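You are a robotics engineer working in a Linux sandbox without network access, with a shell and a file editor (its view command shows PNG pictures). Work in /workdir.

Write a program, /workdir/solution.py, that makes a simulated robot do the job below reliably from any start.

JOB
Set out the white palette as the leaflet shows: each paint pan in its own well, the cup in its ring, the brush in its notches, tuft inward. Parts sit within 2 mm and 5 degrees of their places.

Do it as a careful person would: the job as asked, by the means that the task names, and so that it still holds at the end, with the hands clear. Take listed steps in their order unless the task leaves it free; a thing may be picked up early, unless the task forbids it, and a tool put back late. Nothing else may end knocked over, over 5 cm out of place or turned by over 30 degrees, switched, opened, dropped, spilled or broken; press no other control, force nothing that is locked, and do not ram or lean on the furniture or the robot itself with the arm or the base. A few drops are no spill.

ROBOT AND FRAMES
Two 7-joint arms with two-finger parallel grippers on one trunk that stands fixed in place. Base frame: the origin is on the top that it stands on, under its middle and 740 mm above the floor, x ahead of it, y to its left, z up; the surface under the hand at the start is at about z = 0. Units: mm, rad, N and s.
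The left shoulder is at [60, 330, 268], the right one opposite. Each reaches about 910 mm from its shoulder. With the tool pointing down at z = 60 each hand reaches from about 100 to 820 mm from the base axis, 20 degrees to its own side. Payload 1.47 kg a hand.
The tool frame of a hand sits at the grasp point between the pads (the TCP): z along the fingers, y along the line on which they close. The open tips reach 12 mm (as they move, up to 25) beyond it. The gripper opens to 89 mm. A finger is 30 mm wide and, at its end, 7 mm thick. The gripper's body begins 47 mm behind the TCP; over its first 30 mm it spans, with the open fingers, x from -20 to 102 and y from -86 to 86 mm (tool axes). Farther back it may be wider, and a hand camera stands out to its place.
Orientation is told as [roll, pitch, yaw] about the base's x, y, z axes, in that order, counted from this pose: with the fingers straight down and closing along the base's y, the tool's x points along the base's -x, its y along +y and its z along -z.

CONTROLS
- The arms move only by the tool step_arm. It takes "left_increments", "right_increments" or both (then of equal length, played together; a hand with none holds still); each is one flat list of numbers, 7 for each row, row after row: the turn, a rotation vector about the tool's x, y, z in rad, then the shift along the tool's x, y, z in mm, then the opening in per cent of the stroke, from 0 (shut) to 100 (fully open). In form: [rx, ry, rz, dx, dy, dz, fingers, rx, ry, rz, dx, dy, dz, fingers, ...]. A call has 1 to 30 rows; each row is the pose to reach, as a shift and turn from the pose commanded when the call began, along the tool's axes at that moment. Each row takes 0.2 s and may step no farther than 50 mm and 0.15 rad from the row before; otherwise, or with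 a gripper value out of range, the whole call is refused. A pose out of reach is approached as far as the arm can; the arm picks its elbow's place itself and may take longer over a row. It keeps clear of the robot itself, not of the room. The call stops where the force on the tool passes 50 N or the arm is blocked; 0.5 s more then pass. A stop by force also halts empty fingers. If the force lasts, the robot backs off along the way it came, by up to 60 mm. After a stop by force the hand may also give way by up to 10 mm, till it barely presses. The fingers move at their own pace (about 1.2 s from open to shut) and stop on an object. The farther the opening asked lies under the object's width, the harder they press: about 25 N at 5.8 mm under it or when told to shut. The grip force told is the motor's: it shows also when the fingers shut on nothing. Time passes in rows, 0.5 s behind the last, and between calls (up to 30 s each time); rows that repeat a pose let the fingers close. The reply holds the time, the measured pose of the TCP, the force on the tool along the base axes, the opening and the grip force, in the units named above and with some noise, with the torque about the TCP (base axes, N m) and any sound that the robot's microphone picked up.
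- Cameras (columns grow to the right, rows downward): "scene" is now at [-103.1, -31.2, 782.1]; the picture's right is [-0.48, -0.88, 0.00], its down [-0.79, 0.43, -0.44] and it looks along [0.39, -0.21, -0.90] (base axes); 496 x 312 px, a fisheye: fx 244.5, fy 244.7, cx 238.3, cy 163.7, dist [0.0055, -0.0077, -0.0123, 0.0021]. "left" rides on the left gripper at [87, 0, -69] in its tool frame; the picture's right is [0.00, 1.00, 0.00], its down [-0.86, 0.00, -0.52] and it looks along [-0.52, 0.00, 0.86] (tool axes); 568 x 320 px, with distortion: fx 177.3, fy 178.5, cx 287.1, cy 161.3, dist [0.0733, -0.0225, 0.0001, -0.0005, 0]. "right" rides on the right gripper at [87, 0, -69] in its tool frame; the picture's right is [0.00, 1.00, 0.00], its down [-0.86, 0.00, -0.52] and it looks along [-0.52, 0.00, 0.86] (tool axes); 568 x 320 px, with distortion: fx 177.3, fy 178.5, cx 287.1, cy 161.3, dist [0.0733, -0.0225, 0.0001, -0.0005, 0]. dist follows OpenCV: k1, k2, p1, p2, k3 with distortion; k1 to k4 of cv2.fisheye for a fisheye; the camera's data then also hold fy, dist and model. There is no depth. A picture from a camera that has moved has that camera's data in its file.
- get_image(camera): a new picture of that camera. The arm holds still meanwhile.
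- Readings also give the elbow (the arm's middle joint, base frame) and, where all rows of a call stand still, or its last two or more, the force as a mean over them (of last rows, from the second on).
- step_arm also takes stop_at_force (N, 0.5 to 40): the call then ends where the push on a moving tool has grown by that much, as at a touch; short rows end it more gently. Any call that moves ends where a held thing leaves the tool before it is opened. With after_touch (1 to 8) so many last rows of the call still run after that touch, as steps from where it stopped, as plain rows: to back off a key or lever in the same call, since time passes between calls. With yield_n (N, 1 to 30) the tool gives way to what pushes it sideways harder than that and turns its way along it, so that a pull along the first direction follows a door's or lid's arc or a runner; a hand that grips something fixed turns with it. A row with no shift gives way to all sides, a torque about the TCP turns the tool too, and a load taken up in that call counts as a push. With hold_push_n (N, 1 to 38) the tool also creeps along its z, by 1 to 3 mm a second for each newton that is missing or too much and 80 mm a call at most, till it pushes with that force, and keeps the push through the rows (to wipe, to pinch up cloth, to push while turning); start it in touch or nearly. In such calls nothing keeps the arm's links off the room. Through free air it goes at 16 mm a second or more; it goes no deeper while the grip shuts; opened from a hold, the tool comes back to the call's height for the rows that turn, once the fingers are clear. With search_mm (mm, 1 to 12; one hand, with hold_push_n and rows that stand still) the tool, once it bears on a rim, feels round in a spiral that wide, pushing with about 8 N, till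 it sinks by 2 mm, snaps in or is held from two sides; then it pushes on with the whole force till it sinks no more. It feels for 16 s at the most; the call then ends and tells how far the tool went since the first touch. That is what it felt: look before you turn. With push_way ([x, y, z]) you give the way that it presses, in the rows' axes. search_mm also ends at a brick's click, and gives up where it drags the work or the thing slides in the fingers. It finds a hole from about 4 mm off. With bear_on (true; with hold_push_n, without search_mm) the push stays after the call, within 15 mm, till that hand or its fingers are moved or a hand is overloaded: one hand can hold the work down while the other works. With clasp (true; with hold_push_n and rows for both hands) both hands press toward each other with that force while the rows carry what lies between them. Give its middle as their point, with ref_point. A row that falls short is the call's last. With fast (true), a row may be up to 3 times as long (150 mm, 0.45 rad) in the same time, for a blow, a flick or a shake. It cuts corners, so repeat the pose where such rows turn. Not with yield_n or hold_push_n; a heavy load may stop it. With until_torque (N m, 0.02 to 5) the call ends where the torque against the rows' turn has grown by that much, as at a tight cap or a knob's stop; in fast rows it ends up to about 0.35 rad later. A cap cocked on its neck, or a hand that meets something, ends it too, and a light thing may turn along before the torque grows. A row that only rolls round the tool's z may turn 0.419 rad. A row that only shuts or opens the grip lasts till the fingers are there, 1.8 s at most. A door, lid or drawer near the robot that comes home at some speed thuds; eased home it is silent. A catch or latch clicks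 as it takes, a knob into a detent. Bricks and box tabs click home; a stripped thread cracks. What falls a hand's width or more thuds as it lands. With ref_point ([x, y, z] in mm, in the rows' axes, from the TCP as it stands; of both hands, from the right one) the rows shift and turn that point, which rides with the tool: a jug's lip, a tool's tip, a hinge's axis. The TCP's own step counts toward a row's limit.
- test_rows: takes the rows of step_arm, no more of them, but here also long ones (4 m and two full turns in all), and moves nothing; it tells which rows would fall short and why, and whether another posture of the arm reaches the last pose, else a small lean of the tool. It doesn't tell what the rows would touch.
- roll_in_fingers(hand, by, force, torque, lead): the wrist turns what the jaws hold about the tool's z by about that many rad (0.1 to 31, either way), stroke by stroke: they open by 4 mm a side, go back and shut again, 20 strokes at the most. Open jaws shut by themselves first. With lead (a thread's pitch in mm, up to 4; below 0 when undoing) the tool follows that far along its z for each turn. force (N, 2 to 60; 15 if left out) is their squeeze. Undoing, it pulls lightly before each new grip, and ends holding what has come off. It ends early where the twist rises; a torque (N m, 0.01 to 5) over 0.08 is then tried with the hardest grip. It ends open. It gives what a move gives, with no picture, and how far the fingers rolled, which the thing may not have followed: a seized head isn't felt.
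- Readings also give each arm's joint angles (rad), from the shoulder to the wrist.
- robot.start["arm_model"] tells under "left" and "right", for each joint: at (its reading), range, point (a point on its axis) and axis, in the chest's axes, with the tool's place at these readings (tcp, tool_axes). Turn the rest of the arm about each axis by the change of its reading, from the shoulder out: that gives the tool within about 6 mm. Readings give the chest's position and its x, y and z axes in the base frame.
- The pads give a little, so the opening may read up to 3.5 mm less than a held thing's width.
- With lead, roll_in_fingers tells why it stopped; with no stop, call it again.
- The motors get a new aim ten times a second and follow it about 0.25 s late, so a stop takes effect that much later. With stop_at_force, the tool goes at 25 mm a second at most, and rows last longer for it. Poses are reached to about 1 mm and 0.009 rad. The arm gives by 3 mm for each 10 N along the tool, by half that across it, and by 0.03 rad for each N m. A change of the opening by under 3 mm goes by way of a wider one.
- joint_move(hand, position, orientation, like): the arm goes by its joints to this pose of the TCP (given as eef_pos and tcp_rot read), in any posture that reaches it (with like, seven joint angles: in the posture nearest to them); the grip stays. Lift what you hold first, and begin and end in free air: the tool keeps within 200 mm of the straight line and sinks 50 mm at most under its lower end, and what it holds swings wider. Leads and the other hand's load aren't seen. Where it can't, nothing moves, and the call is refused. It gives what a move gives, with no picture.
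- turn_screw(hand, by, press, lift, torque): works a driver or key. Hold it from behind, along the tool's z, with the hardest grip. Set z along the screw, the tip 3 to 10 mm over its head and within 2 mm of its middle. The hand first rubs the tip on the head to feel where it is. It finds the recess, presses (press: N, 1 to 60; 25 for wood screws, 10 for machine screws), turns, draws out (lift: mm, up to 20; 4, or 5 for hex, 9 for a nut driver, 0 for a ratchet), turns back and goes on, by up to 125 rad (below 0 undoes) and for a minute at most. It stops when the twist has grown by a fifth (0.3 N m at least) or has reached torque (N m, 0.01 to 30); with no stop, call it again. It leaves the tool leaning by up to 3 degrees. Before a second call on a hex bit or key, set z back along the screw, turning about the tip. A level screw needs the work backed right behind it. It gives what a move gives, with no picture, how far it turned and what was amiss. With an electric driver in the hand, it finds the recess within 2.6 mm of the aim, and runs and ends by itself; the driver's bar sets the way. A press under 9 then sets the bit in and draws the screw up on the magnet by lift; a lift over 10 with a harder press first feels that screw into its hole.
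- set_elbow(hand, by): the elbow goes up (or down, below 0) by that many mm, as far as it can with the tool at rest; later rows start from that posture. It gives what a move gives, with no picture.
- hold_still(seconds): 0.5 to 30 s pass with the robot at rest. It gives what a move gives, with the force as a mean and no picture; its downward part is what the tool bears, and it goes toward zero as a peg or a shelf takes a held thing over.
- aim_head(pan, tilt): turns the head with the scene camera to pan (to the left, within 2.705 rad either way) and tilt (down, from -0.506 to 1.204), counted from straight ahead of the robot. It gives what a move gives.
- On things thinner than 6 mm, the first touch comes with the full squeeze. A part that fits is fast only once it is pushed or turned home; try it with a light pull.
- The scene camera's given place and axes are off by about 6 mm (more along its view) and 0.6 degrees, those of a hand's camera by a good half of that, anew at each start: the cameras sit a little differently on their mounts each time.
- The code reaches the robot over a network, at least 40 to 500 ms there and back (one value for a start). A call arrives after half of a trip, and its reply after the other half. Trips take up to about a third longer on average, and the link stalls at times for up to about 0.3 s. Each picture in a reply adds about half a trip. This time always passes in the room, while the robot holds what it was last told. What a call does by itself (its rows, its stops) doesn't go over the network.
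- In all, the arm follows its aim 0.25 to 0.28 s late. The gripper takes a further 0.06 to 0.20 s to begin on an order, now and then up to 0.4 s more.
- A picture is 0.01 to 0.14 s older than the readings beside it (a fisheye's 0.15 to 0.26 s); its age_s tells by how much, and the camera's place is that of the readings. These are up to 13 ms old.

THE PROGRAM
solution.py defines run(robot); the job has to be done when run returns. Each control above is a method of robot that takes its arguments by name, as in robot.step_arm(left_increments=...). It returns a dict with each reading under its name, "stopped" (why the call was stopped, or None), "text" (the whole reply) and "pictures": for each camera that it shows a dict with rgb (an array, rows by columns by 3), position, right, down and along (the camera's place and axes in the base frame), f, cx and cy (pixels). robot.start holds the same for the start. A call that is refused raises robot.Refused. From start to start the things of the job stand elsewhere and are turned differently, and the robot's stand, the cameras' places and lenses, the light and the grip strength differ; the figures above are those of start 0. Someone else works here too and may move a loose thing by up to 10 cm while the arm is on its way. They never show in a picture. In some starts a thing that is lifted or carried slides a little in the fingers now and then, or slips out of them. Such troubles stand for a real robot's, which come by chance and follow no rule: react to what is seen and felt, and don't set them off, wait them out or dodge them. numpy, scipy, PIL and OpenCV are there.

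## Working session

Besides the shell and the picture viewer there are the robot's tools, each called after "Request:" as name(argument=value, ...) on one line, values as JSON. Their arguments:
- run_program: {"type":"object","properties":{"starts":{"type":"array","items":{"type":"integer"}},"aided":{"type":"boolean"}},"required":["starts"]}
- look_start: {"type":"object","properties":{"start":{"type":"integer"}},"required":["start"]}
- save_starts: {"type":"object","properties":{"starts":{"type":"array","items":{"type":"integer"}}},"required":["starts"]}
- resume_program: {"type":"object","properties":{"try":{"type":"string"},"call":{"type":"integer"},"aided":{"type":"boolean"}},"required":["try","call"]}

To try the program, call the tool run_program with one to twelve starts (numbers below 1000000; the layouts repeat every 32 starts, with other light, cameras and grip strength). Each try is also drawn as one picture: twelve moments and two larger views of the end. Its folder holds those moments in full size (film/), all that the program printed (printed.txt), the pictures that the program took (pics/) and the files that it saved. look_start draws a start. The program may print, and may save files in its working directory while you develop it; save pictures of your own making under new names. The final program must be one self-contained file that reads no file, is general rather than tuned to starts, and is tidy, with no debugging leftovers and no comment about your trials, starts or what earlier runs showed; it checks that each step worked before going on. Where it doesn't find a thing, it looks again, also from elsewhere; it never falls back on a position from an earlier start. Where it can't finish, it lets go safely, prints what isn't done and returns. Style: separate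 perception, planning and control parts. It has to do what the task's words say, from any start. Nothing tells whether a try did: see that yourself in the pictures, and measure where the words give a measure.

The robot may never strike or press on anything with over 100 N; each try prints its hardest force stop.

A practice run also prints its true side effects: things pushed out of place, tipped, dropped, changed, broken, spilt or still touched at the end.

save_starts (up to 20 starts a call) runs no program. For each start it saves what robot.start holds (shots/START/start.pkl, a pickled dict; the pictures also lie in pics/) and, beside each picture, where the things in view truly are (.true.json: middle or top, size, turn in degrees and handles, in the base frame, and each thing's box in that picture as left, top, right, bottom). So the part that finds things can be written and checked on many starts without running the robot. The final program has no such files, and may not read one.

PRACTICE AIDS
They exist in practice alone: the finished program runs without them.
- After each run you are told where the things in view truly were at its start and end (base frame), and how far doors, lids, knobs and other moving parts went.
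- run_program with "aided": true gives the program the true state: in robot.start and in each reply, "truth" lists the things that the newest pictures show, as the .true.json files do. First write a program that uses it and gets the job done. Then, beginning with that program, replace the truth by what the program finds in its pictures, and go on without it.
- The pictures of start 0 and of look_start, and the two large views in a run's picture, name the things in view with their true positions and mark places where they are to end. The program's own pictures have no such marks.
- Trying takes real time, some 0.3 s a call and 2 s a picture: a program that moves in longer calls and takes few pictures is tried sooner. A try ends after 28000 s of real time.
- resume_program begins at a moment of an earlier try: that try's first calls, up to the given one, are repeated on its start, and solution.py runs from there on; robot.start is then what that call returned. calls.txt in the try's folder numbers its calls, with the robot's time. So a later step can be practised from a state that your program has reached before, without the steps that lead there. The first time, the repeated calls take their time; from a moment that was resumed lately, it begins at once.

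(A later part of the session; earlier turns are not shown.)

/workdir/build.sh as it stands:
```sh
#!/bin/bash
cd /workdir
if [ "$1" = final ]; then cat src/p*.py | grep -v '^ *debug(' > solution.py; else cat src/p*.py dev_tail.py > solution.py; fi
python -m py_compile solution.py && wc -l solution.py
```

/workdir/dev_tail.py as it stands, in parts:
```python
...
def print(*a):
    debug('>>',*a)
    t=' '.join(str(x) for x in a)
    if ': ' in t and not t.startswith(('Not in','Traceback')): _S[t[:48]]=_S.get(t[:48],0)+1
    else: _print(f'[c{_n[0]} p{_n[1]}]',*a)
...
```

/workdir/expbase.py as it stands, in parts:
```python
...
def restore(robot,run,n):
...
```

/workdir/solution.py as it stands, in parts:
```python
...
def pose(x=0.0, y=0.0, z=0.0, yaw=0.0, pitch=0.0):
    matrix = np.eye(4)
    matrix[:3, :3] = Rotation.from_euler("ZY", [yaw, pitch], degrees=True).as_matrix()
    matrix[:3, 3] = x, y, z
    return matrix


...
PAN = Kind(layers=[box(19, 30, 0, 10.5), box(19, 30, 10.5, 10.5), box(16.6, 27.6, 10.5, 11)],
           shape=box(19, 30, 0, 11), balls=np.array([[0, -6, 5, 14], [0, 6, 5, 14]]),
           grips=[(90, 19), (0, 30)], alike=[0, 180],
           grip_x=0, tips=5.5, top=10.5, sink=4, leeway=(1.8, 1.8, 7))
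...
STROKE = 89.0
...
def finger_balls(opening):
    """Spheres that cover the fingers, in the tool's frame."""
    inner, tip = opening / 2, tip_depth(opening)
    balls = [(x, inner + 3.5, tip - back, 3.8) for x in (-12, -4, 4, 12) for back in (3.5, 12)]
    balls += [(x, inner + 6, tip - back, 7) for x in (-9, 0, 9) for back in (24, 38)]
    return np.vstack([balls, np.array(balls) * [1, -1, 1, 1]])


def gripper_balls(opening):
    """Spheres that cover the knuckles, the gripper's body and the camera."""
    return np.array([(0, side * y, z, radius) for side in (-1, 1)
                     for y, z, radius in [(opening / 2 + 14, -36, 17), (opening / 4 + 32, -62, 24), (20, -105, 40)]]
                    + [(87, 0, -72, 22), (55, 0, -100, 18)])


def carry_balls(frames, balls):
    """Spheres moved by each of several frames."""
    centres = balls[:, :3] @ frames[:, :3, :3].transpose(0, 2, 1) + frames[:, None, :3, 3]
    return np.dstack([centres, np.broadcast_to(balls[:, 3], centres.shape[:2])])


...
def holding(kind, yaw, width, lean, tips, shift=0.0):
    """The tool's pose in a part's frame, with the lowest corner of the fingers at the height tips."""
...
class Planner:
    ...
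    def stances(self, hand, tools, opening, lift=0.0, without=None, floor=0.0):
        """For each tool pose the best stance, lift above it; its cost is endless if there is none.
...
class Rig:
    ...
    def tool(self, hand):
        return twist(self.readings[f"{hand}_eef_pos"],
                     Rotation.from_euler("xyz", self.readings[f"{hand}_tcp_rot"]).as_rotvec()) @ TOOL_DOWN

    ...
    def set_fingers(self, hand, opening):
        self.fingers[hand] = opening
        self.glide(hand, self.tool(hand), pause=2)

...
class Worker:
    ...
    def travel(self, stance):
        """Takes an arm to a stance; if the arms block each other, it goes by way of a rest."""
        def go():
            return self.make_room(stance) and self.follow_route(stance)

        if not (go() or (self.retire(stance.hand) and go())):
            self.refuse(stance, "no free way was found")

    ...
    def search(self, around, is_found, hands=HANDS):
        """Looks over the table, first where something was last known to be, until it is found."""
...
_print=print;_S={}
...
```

```bash
cd /workdir && cp runs/037_start33/scan.pkl scan1.pkl && cat > exp10.py <<'E'
import re
def scan(w,hand,frames,op):
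    rig=w.rig;T=rig.tool(hand);rows=[]
    for f in frames:
        c=inv(T)@f;rows+=[*Rotation.from_matrix(c[:3,:3]).as_rotvec(),*c[:3,3],100*op/STROKE]
    return rig.robot.r.test_rows(**{hand+'_increments':[float(x) for x in rows]})['text']
def run(robot):
    w=restore(robot,'036_start33',30);rig=w.rig;P=w.planner;out=[]
    for hand,foot,op,az,lean in [('right','left',44,0,62),('right','left',44,-45,62),('right','left',4,-45,62),('right','left',76,-45,62),('right','left',44,-90,62),('right','left',44,-29,-10),('right','left',44,-29,-20),('right','left',44,-60,-15),('left','left',44,-29,-20),('left','left',44,45,62),('left','left',44,45,-20),('left','left',44,90,-15),('left','right',44,29,-15),('left','right',44,45,62)]:
        base=P.arms[foot].base
        rig.set_fingers(hand,op)
        at=lambda r,h: pose(*base,az)@pose(r,0,0,180*(lean<0))@holding(PAN,0,min(op,30),lean,h)
        st=next((s for s in P.stances(hand,np.array([at(r,80) for r in (150,170,190)]),op) if s.cost<np.inf),None)
        if not st: _print(hand,az,lean,'no stance');continue
        try: w.travel(st)
        except Setback as e: _print(hand,az,lean,e);continue
        line=[]
        for h in (4,20,50,70,80,95):
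            fr=[at(150,h)]+[at(r,h) for r in range(130,49,-4)]
            t=scan(w,hand,fr,op);m=re.search(r'row (\d+): ([^;]*); short by ([\d.]+)',t)
            if not m: line.append('ok');continue
            k=int(m[1]);r=(150 if k==1 else 130-4*(k-2))+float(m[3]);T=at(r,h)[None]
            out.append((hand,foot,op,az,lean,h,k,m[2],T[0]))
            f=lambda B:(abs(B[:,:2]-base[:2]).max(axis=1)-B[:,3]).min()
            line.append(f"{r:.0f}/f{f(carry_balls(T,finger_balls(op))[0]):.0f}/b{f(carry_balls(T,gripper_balls(op))[0]):.0f}{'' if 'body' in m[2] else m[2][-5:]}")
        _print(hand[0],foot[0],op,az,lean,' '.join(line))
    pickle.dump(out,open('scan.pkl','wb'))
E
./build.sh && cat expbase.py exp10.py >> solution.py
```

```text
2377 solution.py
```

Request:
resume_program(try="036_start33", call=118, aided=true)

```text
start 33: the program ran to its end; ended at 358 s after 113 calls; force stops 0; side effects: none; picture: runs/038_start33/film.png
truly, at the start (base frame, mm): watercolour palette middle [244.0, 27.0, 15.0], turned 179.0 degrees; yellow paint pan middle [140.0, 218.0, 6.0], turned -106.0 degrees; orange paint pan middle [259.0, 162.0, 6.0], turned 179.0 degrees; red paint pan middle [249.0, -226.0, 6.0], turned 147.0 degrees; pink paint pan middle [140.0, 286.0, 6.0], turned 168.0 degrees; purple paint pan middle [289.0, -127.0, 6.0], turned 9.0 degrees; blue paint pan middle [120.0, -203.0, 6.0], turned 121.0 degrees; teal paint pan middle [371.0, -266.0, 6.0], turned 135.0 degrees; green paint pan middle [193.0, -112.0, 6.0], turned -121.0 degrees; beige paint pan middle [257.0, 366.0, 6.0], turned 159.0 degrees; brown paint pan middle [240.0, 276.0, 6.0], turned -107.0 degrees; grey paint pan middle [363.0, 250.0, 6.0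], turned -151.0 degrees; black paint pan middle [436.0, -188.0, 6.0], turned -129.0 degrees; small water cup middle [322.0, 382.0, 17.0], turned -94.0 degrees; watercolour brush middle [347.0, -149.0, 15.0], turned 0.0 degrees; palette leaflet middle [555.0, 69.0, 133.0], turned -79.0 degrees
truly, at the end (base frame, mm): watercolour palette middle [244.0, 27.0, 15.0], turned 179.0 degrees; yellow paint pan middle [356.0, 25.0, 18.0], turned -1.0 degrees; orange paint pan middle [324.0, 26.0, 18.0], turned 179.0 degrees; red paint pan middle [290.0, 27.0, 18.0], turned 179.0 degrees; pink paint pan middle [140.0, 286.0, 6.0], turned 168.0 degrees; purple paint pan middle [289.0, -127.0, 6.0], turned 9.0 degrees; blue paint pan middle [120.0, -203.0, 6.0], turned 121.0 degrees; teal paint pan middle [371.0, -266.0, 6.0], turned 135.0 degrees; green paint pan middle [193.0, -112.0, 6.0], turned -121.0 degrees; beige paint pan middle [257.0, 366.0, 6.0], turned 159.0 degrees; brown paint pan middle [240.0, 276.0, 6.0], turned -107.0 degrees; grey paint pan middle [363.0, 250.0, 6.0], turned -151.0 degrees; black paint pan middle [436.0, -188.0, 6.0], turned -129.0 degrees; small water cup middle [322.0, 382.0, 17.0], turned -94.0 degrees; watercolour brush middle [347.0, -149.0, 15.0], turned 0.0 degrees; brush rest middle [347.0, -163.0, 9.0], turned -90.0 degrees
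right 0 62 no stance
r l 44 -45 62 89/f70/b67 93/f73/b70 93/f73/b70 89/f70/b67 84/f67/b63 81/f65/b61
r l 4 -45 62 90/f56/b68 95/f60/b71 95/f60/b71 91/f57/b68 86/f53/b65 84/f52/b63
r l 76 -45 62 82/f81/b62 82/f81/b62 82/f81/b62 77/f78/b58 71/f74/b54 69/f72/b53
right -90 62 no stance
r l 44 -29 -10 112/f67/b63 112/f67/b63 111/f66/b62 109/f65/b60r arm 109/f65/b60r arm 115/f70/b66r arm
r l 44 -29 -20 97/f56/b66 102/f59/b70 103/f59/b70 103/f59/b70 102/f59/b70 93/f55/b63r arm
r l 44 -60 -15 99/f59/b58r arm 101/f60/b60r arm 110/f64/b68r arm 124/f75/b80r arm 136/f86/b89r arm 144/f93/b93r arm
l l 44 -29 -20 96/f56/b65 102/f59/b70 103/f59/b70 103/f59/b70 102/f59/b70 91/f54/b61
l l 44 45 62 89/f70/b67 93/f73/b70 93/f73/b70 88/f70/b66 83/f66/b63 84/f67/b63
l l 44 45 -20 97/f70/b68 100/f72/b70 101/f72/b71 101/f72/b71 100/f72/b70 93/f67/b65
l l 44 90 -15 106/f84/b92 98/f76/b84 98/f76/b84 103/f81/b89 102/f80/b88 99/f77/b85
l r 44 29 -15 104/f60/b64 104/f60/b64 103/f60/b63 103/f60/b63r arm 102/f59/b62r arm 104/f60/b64r arm
l r 44 45 62 89/f70/b67 92/f72/b69 93/f73/b70 88/f70/b66 82/f65/b62 80/f64/b60
```

```bash
cd /workdir && cat > t58.py <<'E'
from lib import *
import re
D=[]
B={'left':np.array([60,330,0.]),'right':np.array([60,-330,0.])}
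for hand,az,lean,off,h,t,q,fr in pickle.load(open('scan1.pkl','rb')):
    m=re.search(r'row (\d+): ([^;]*); short by ([\d.]+)',t)
    if m and int(m[1])>1 and 'body' in m[2] and lean>=45:
        k=int(m[1]);r=130-4*(k-2)+float(m[3]);D.append((hand,'left',44,az,lean,h,pose(*B['left'],az)@pose(r,0,0,off)@holding(PAN,0,30,lean,h)))
for hand,foot,op,az,lean,h,k,why,T in pickle.load(open('runs/038_start33/scan.pkl','rb')):
    if k>1 and 'body' in why: D.append((hand,foot,op,az,lean,h,T))
last=None
for hand,foot,op,az,lean,h,T in D:
    fb=carry_balls(T[None],finger_balls(op))[0]-[*B[foot],0];gb=carry_balls(T[None],gripper_balls(op))[0]-[*B[foot],0]
    r=norm(fb[:,:2],axis=1)-fb[:,3]
    if (hand,foot,op,az,lean)!=last or h in(4,5): print();print(hand[0],foot[0],op,az,lean,end=' : ')
    last=(hand,foot,op,az,lean)
    side=[fb[:,1]*np.cos(np.radians(az))-fb[:,0]*np.sin(np.radians(az))>0];side.append(~side[0])
    if h in (4,5,40,50,70,80,90,95):
        o=[]
        for s in side:
            i=np.flatnonzero(s)[r[s].argmin()];o.append(f"{r[i]:.0f}@{np.degrees(np.arctan2(fb[i,1],fb[i,0])):.0f}")
        print(f"z{fb[r.argmin(),2]:.0f}",'/'.join(o),f"b{(norm(gb[:,:2],axis=1)-gb[:,3]).min():.0f}",end=' | ')
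E
python t58.py
```

```text
l l 44 -29 62 : z30 82@-12/82@-46 b107 | z65 85@-12/85@-46 b110 | z115 74@-10/74@-48 b98 | 
l l 44 -29 62 : z30 81@-14/97@-45 b112 | z65 84@-15/100@-44 b115 | z115 79@-14/95@-45 b111 | 
l l 44 -29 62 : z30 99@-14/78@-43 b111 | z65 100@-14/80@-43 b113 | z115 88@-12/68@-45 b100 | 
l l 44 -29 45 : z27 78@-15/95@-46 b77 | z62 85@-16/102@-45 b84 | z112 72@-14/89@-47 b71 | 
r l 44 -29 45 : z27 79@-11/79@-47 b69 | z62 84@-12/84@-46 b74 | 
r l 44 -29 62 : z30 84@-12/84@-46 b109 | z65 85@-12/85@-46 b110 | z115 74@-10/74@-48 b98 | 
r l 44 -29 62 : z30 81@-14/97@-45 b112 | z65 84@-15/100@-44 b115 | z115 73@-13/89@-46 b104 | 
r l 44 -29 62 : z30 99@-14/78@-43 b111 | z65 100@-14/80@-43 b113 | z115 88@-12/68@-45 b100 | 
r l 44 -29 45 : z27 78@-15/95@-46 b77 | z62 86@-16/103@-45 b85 | z112 73@-14/90@-47 b72 | 
r l 44 -70 45 : z27 72@-50/72@-90 b61 | z62 77@-52/77@-88 b67 | z112 67@-49/67@-91 b56 | 
r l 44 -45 62 : z29 80@-27/80@-63 b104 | z75 83@-28/83@-62 b108 | z95 80@-27/80@-63 b104 | z105 75@-26/75@-64 b99 | z120 72@-25/72@-65 b96 | 
r l 4 -45 62 : z29 76@-41/76@-49 b105 | z75 81@-41/81@-49 b110 | z95 77@-41/77@-49 b106 | z105 72@-41/72@-49 b101 | z120 70@-41/70@-49 b99 | 
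r l 76 -45 62 : z33 86@-17/85@-73 b97 | z79 86@-17/85@-73 b97 | z99 81@-16/81@-74 b92 | z109 76@-14/76@-76 b86 | z124 74@-13/74@-77 b84 | 
r l 44 -29 -10 : z13 95@-14/95@-44 b91 | z59 94@-14/94@-44 b90 | 
r l 44 -29 -20 : z17 79@-11/79@-47 b94 | z63 84@-12/84@-46 b100 | z83 84@-12/84@-46 b100 | z93 83@-12/83@-46 b99 | 
l l 44 -29 -20 : z17 78@-11/78@-47 b93 | z63 84@-12/84@-46 b100 | z83 84@-12/84@-46 b100 | z93 83@-12/83@-46 b99 | z108 73@-10/73@-48 b88 | 
l l 44 45 62 : z29 80@63/80@27 b104 | z75 83@62/83@28 b108 | z95 79@63/79@27 b103 | z105 74@64/74@26 b98 | z120 75@64/75@26 b99 | 
l l 44 45 -20 : z17 79@63/79@27 b94 | z63 82@62/83@28 b98 | z83 82@62/83@28 b98 | z93 82@62/82@28 b97 | z108 75@64/75@26 b90 | 
l l 44 90 -15 : z15 88@106/88@74 b94 | z61 80@108/80@72 b86 | z81 85@107/85@73 b91 | z91 84@107/84@73 b90 | z106 81@107/81@72 b87 | 
l r 44 29 -15 : z15 86@45/86@12 b92 | z61 85@46/85@12 b91 | 
l r 44 45 62 : z29 80@63/80@27 b104 | z75 83@62/83@28 b108 | z95 79@63/79@27 b103 | z105 73@64/73@26 b97 | z120 71@65/71@25 b95 | 
```

```bash
cd /workdir; ls; wc -l src/*.py; cat src/p0_job.py
```

```text
__pycache__
ba0.py
ba1.py
ba2.py
base_explore.py
build.sh
cam.py
col0.py
dev_tail.py
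dump.py
e1.py
e10.py
e11.py
e2.py
e3.py
e4.py
e5.py
e6.py
e7.py
e8.py
e9.py
ed.py
exp1.py
exp10.py
exp2.py
exp3.py
exp4.py
exp5.py
exp6.py
exp7.py
exp8.py
exp9.py
expbase.py
leaf.py
lib.py
logm.py
mont.py
old_explore7.py
pics
rep.py
runs
s1.pkl
s2.pkl
scan1.pkl
shots
solution.py
sph.py
src
src_bak1
src_bak2
src_bak3
src_bak4
src_bak5
start0
t1.py
t10.py
t11.py
t12.py
t13.py
t14.py
t15.py
t16.py
t17.py
t18.py
t19.py
t2.py
t20.py
t21.py
t22.py
t23.py
t24.py
t25.py
t26.py
t27.py
t28.py
t29.py
t3.py
t30.py
t31.py
t32.py
t4.py
t40.py
t41.py
t42.py
t43.py
t44.py
t45.py
t5.py
t50.py
t51.py
t52.py
t53.py
t54.py
t55.py
t56.py
t57.py
t58.py
t6.py
t7.py
t8.py
t9.py
t_det.py
t_pal.py
t_plan.py
t_room.py
tones.pkl
v
x0.pkl
   207 src/p0_job.py
   445 src/p1_see.py
   120 src/p2_palette.py
   391 src/p3_scene.py
   531 src/p4_plan.py
   628 src/p5_control.py
  2322 total
"""Sets out the watercolour palette as its leaflet shows.

Lengths are in mm and poses are 4x4 matrices. Joint angles are in rad, other angles in degrees.
"""
import contextlib
import copy
import functools
import itertools
from dataclasses import dataclass, field, replace

import cv2
import numpy as np
from numpy.linalg import inv, norm
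from scipy import ndimage, optimize, special
from scipy.sparse.csgraph import dijkstra
from scipy.spatial.distance import cdist
from scipy.spatial.transform import Rotation


# ======================================================================================
# Geometry and the job
# ======================================================================================

def pose(x=0.0, y=0.0, z=0.0, yaw=0.0, pitch=0.0):
    matrix = np.eye(4)
    matrix[:3, :3] = Rotation.from_euler("ZY", [yaw, pitch], degrees=True).as_matrix()
    matrix[:3, 3] = x, y, z
    return matrix


def twist(shift, turn):
    """The pose made of a shift and a rotation vector in rad."""
    matrix = np.eye(4)
    matrix[:3, :3] = Rotation.from_rotvec(turn).as_matrix()
    matrix[:3, 3] = shift
    return matrix


def carry(frame, points):
    return np.asarray(points, float) @ frame[:3, :3].T + frame[:3, 3]


def raised(frame, height):
    return pose(z=height) @ frame


def yaw_of(frame):
    return np.degrees(np.arctan2(frame[1, 0], frame[0, 0]))


def tilt_of(frame):
    return np.degrees(np.arccos(np.clip(frame[2, 2], -1, 1)))


def apart(a, b):
    """Level distance between two poses."""
    return norm(a[:2, 3] - b[:2, 3])


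def unit(vectors):
    return vectors / (norm(vectors, axis=-1, keepdims=True) + 1e-12)


def box(length, width, low, high, x=0.0, y=0.0):
    return np.array([(x + i * length / 2, y + j * width / 2, z)
                     for z in (low, high) for i in (-1, 1) for j in (-1, 1)])


def drum(radius, *heights, count=28):
    angles = np.arange(count) * 2 * np.pi / count
    return np.array([(radius * np.cos(a), radius * np.sin(a), z) for z in heights for a in angles])


def spindle(*sections):
    """Points on a round body along x, from its (x, radius) sections."""
    return np.vstack([drum(radius, x, count=12)[:, [2, 0, 1]] for x, radius in sections])


@dataclass(eq=False)
class Kind:
    """The shape of a sort of part and the ways to hold it, in the part's own frame."""
    layers: list        # convex patches of one colour each, in the order in which they are drawn
    shape: np.ndarray   # corners of its convex hull
    balls: np.ndarray   # spheres (x, y, z, radius) that cover it
    grips: list         # (yaw of the tool, width between the pads)
    alike: list         # yaws that leave the part as it was
    grip_x: float       # where along x it is held
    tips: float         # height of the fingertips in a grip
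    top: float
    lying: float = 0.0      # height of its origin when it lies on a flat surface
    sink: float = 0.0       # depth of its seat in the palette
    leeway: tuple = None    # by how much it may be seen off its place: along x, along y, and turned
    shading: float = 1.0    # how far brightness counts beside hue when it is matched to a picture
    rolled: "Kind" = None   # what a toppled part is after the quarter turn that brings its +x side up
    roll: np.ndarray = None     # its frame before that turn, given in the frame after it

    def body(self, frame):
        return carry(frame, self.shape)

    @property
    def upright(self):
        return self.rolled.upright if self.rolled else self


PAN = Kind(layers=[box(19, 30, 0, 10.5), box(19, 30, 10.5, 10.5), box(16.6, 27.6, 10.5, 11)],
           shape=box(19, 30, 0, 11), balls=np.array([[0, -6, 5, 14], [0, 6, 5, 14]]),
           grips=[(90, 19), (0, 30)], alike=[0, 180],
           grip_x=0, tips=5.5, top=10.5, sink=4, leeway=(1.8, 1.8, 7))
CUP = Kind(layers=[drum(20, 26, 34), drum(20, 34), drum(17.8, 34)],
           shape=drum(20, 0, 34), balls=np.array([[0, 0, 17, 26]]),
           grips=[(0, 40)], alike=list(range(0, 360, 30)),
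           grip_x=0, tips=14, top=34, sink=5, leeway=(2.2, 2.2, 7), shading=0.2)
BRUSH = Kind(layers=[spindle((56, 3.2), (64, 3.8), (79.5, 0.4)),
                     spindle((-79.5, 2.2), (-62.5, 4.5), (36, 4.5)), spindle((36, 4.5), (56, 3.3))],
             shape=spindle((-79.5, 2.2), (-62.5, 4.5), (64, 4.5), (79.5, 0.4)),
             balls=np.array([[x, 0, 0, 8] for x in range(-75, 76, 15)]),
             grips=[(0, 9), (180, 9)], alike=[0],
             grip_x=-12, tips=-7, top=4.5, lying=4.5, sink=6.5, leeway=(1.05, 1.6, 3), shading=0.15)
HANDLE_MIDDLE = -21.0
END_FOR_END = pose(2 * HANDLE_MIDDLE, yaw=180)


def toppled(shape, faces, tips, rolled, yaw=0):
    """The kind of a part that has fallen over; faces are the patches of it that may differ in colour."""
    depth, width, height = np.ptp(shape, axis=0).round()
    ball = [0, 0, height / 2, norm(shape - [0, 0, height / 2], axis=1).max()]
    return Kind(layers=[shape, *faces], shape=shape, balls=np.array([ball]),
                grips=[(0, width), (180, width), (90, depth), (270, depth)], alike=[0],
                grip_x=0, tips=tips, top=height, shading=rolled.shading,
                rolled=rolled, roll=pose(yaw=yaw) @ pose(height / 2, 0, depth / 2, pitch=-90))


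def toppled_pan(depth, width, height, rolled, yaw=0):
    return toppled(box(depth, width, 0, height), [box(depth, width, height, height)], max(height - 13, 5), rolled, yaw)


def lying_drum(radius, *ends):
    return drum(radius, *ends)[:, [2, 0, 1]] + [0, 0, 20]


# A pan on its side or its end has the paint toward +x, and a cup on its side the mouth.
PAN_ON_SIDE = toppled_pan(11, 30, 19, PAN)
PAN_ON_END = toppled_pan(11, 19, 30, PAN, 90)
PAN_UPTURNED = toppled_pan(19, 30, 11, PAN_ON_SIDE)
TOPPLED_PANS = [PAN_UPTURNED, PAN_ON_SIDE, PAN_ON_END]
CUP_ON_SIDE = toppled(lying_drum(20, -17, 17), [lying_drum(17.8, -17), lying_drum(17.8, 17)], 12, CUP)
CUP_UPTURNED = toppled(CUP.shape, [drum(17.8, 34)], 12, CUP_ON_SIDE)

# Colours in a picture that is balanced on the table; the paints stand in the leaflet's order.
TABLE_COLOUR = np.array([82.0, 104.0, 94.0])
WHITE = np.array([215.0, 220.0, 222.0])
PAINTS = {"yellow": (217, 197, 54), "orange": (222, 108, 56), "red": (189, 62, 64),
          "pink": (220, 122, 168), "purple": (114, 76, 168), "blue": (64, 80, 176),
          "teal": (63, 164, 179), "green": (80, 147, 83), "beige": (200, 172, 126),
          "brown": (97, 65, 55), "grey": (130, 137, 148), "black": (58, 59, 62)}

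# The palette's frame lies under its middle, with x toward the ring and y toward the notches.
PLATE_LENGTH, PLATE_WIDTH, PLATE_TOP = 270.0, 150.0, 16.0
WELL_SIZE, PAINT_SIZE = (20.3, 31.3), (16.6, 27.6)
MIXING_WELL = (90.0, 50.0, PLATE_TOP, 68.4, 34.4)
PALETTE_BODY = [box(PLATE_LENGTH, PLATE_WIDTH, 0, PLATE_TOP),
                box(8, 22, 0, 30, -90, 52), box(8, 22, 0, 30, -20, 52),
                drum(25, 0, 21) + [103, -26, 0]]
PLACES = {name: pose(-112 + 33 * (i % 6), -50 * (i // 6), 12) for i, name in enumerate(PAINTS)}
PLACES.update(cup=pose(103, -26, 16), brush=pose(-43, 52, 28))
# The brush starts on a rest, given here in the brush's frame.
REST_HEIGHT = 15.0
REST_BODY = box(92, 29, -REST_HEIGHT, 2.5, x=-14.5)
KINDS = {**dict.fromkeys(PAINTS, PAN), "cup": CUP, "brush": BRUSH}

HANDS = ("left", "right")
CAMERA_MOUNT = np.array([87.0, 0.0, -69.0])
CAMERA_SLANT = 31.1
TOOL_DOWN = np.diag([-1.0, 1.0, -1.0, 1.0])
STROKE = 89.0


def tip_depth(opening):
    """How far the fingertips reach beyond the TCP."""
    return np.interp(opening, [0, 8, 20, 30, 36, 45, 62, 89],
                     [24.6, 25.1, 25.3, 24.9, 24.6, 23.7, 20.8, 12.2])


def turned_like(kind, found, wanted):
    """Of the poses that a part's symmetry makes the same, the one nearest to the wanted one."""
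    yaw = yaw_of(inv(found) @ wanted)
    period = 360 / len(kind.alike)
    return found @ pose(yaw=yaw if kind is CUP else period * round(yaw / period))


def squared(held, meant):
    """A part's pose in the tool's frame after the pads have centred it and turned it square."""
    square = meant.copy()
    square[[0, 2], 3] = held[[0, 2], 3]
    return square


def difference(a, b):
    """Distance and angle between two poses."""
    offset = inv(a) @ b
    return norm(offset[:3, 3]), np.degrees(Rotation.from_matrix(offset[:3, :3]).magnitude())


def is_near(a, b, distance, angle):
    return all(np.less(difference(a, b), (distance, angle)))
```

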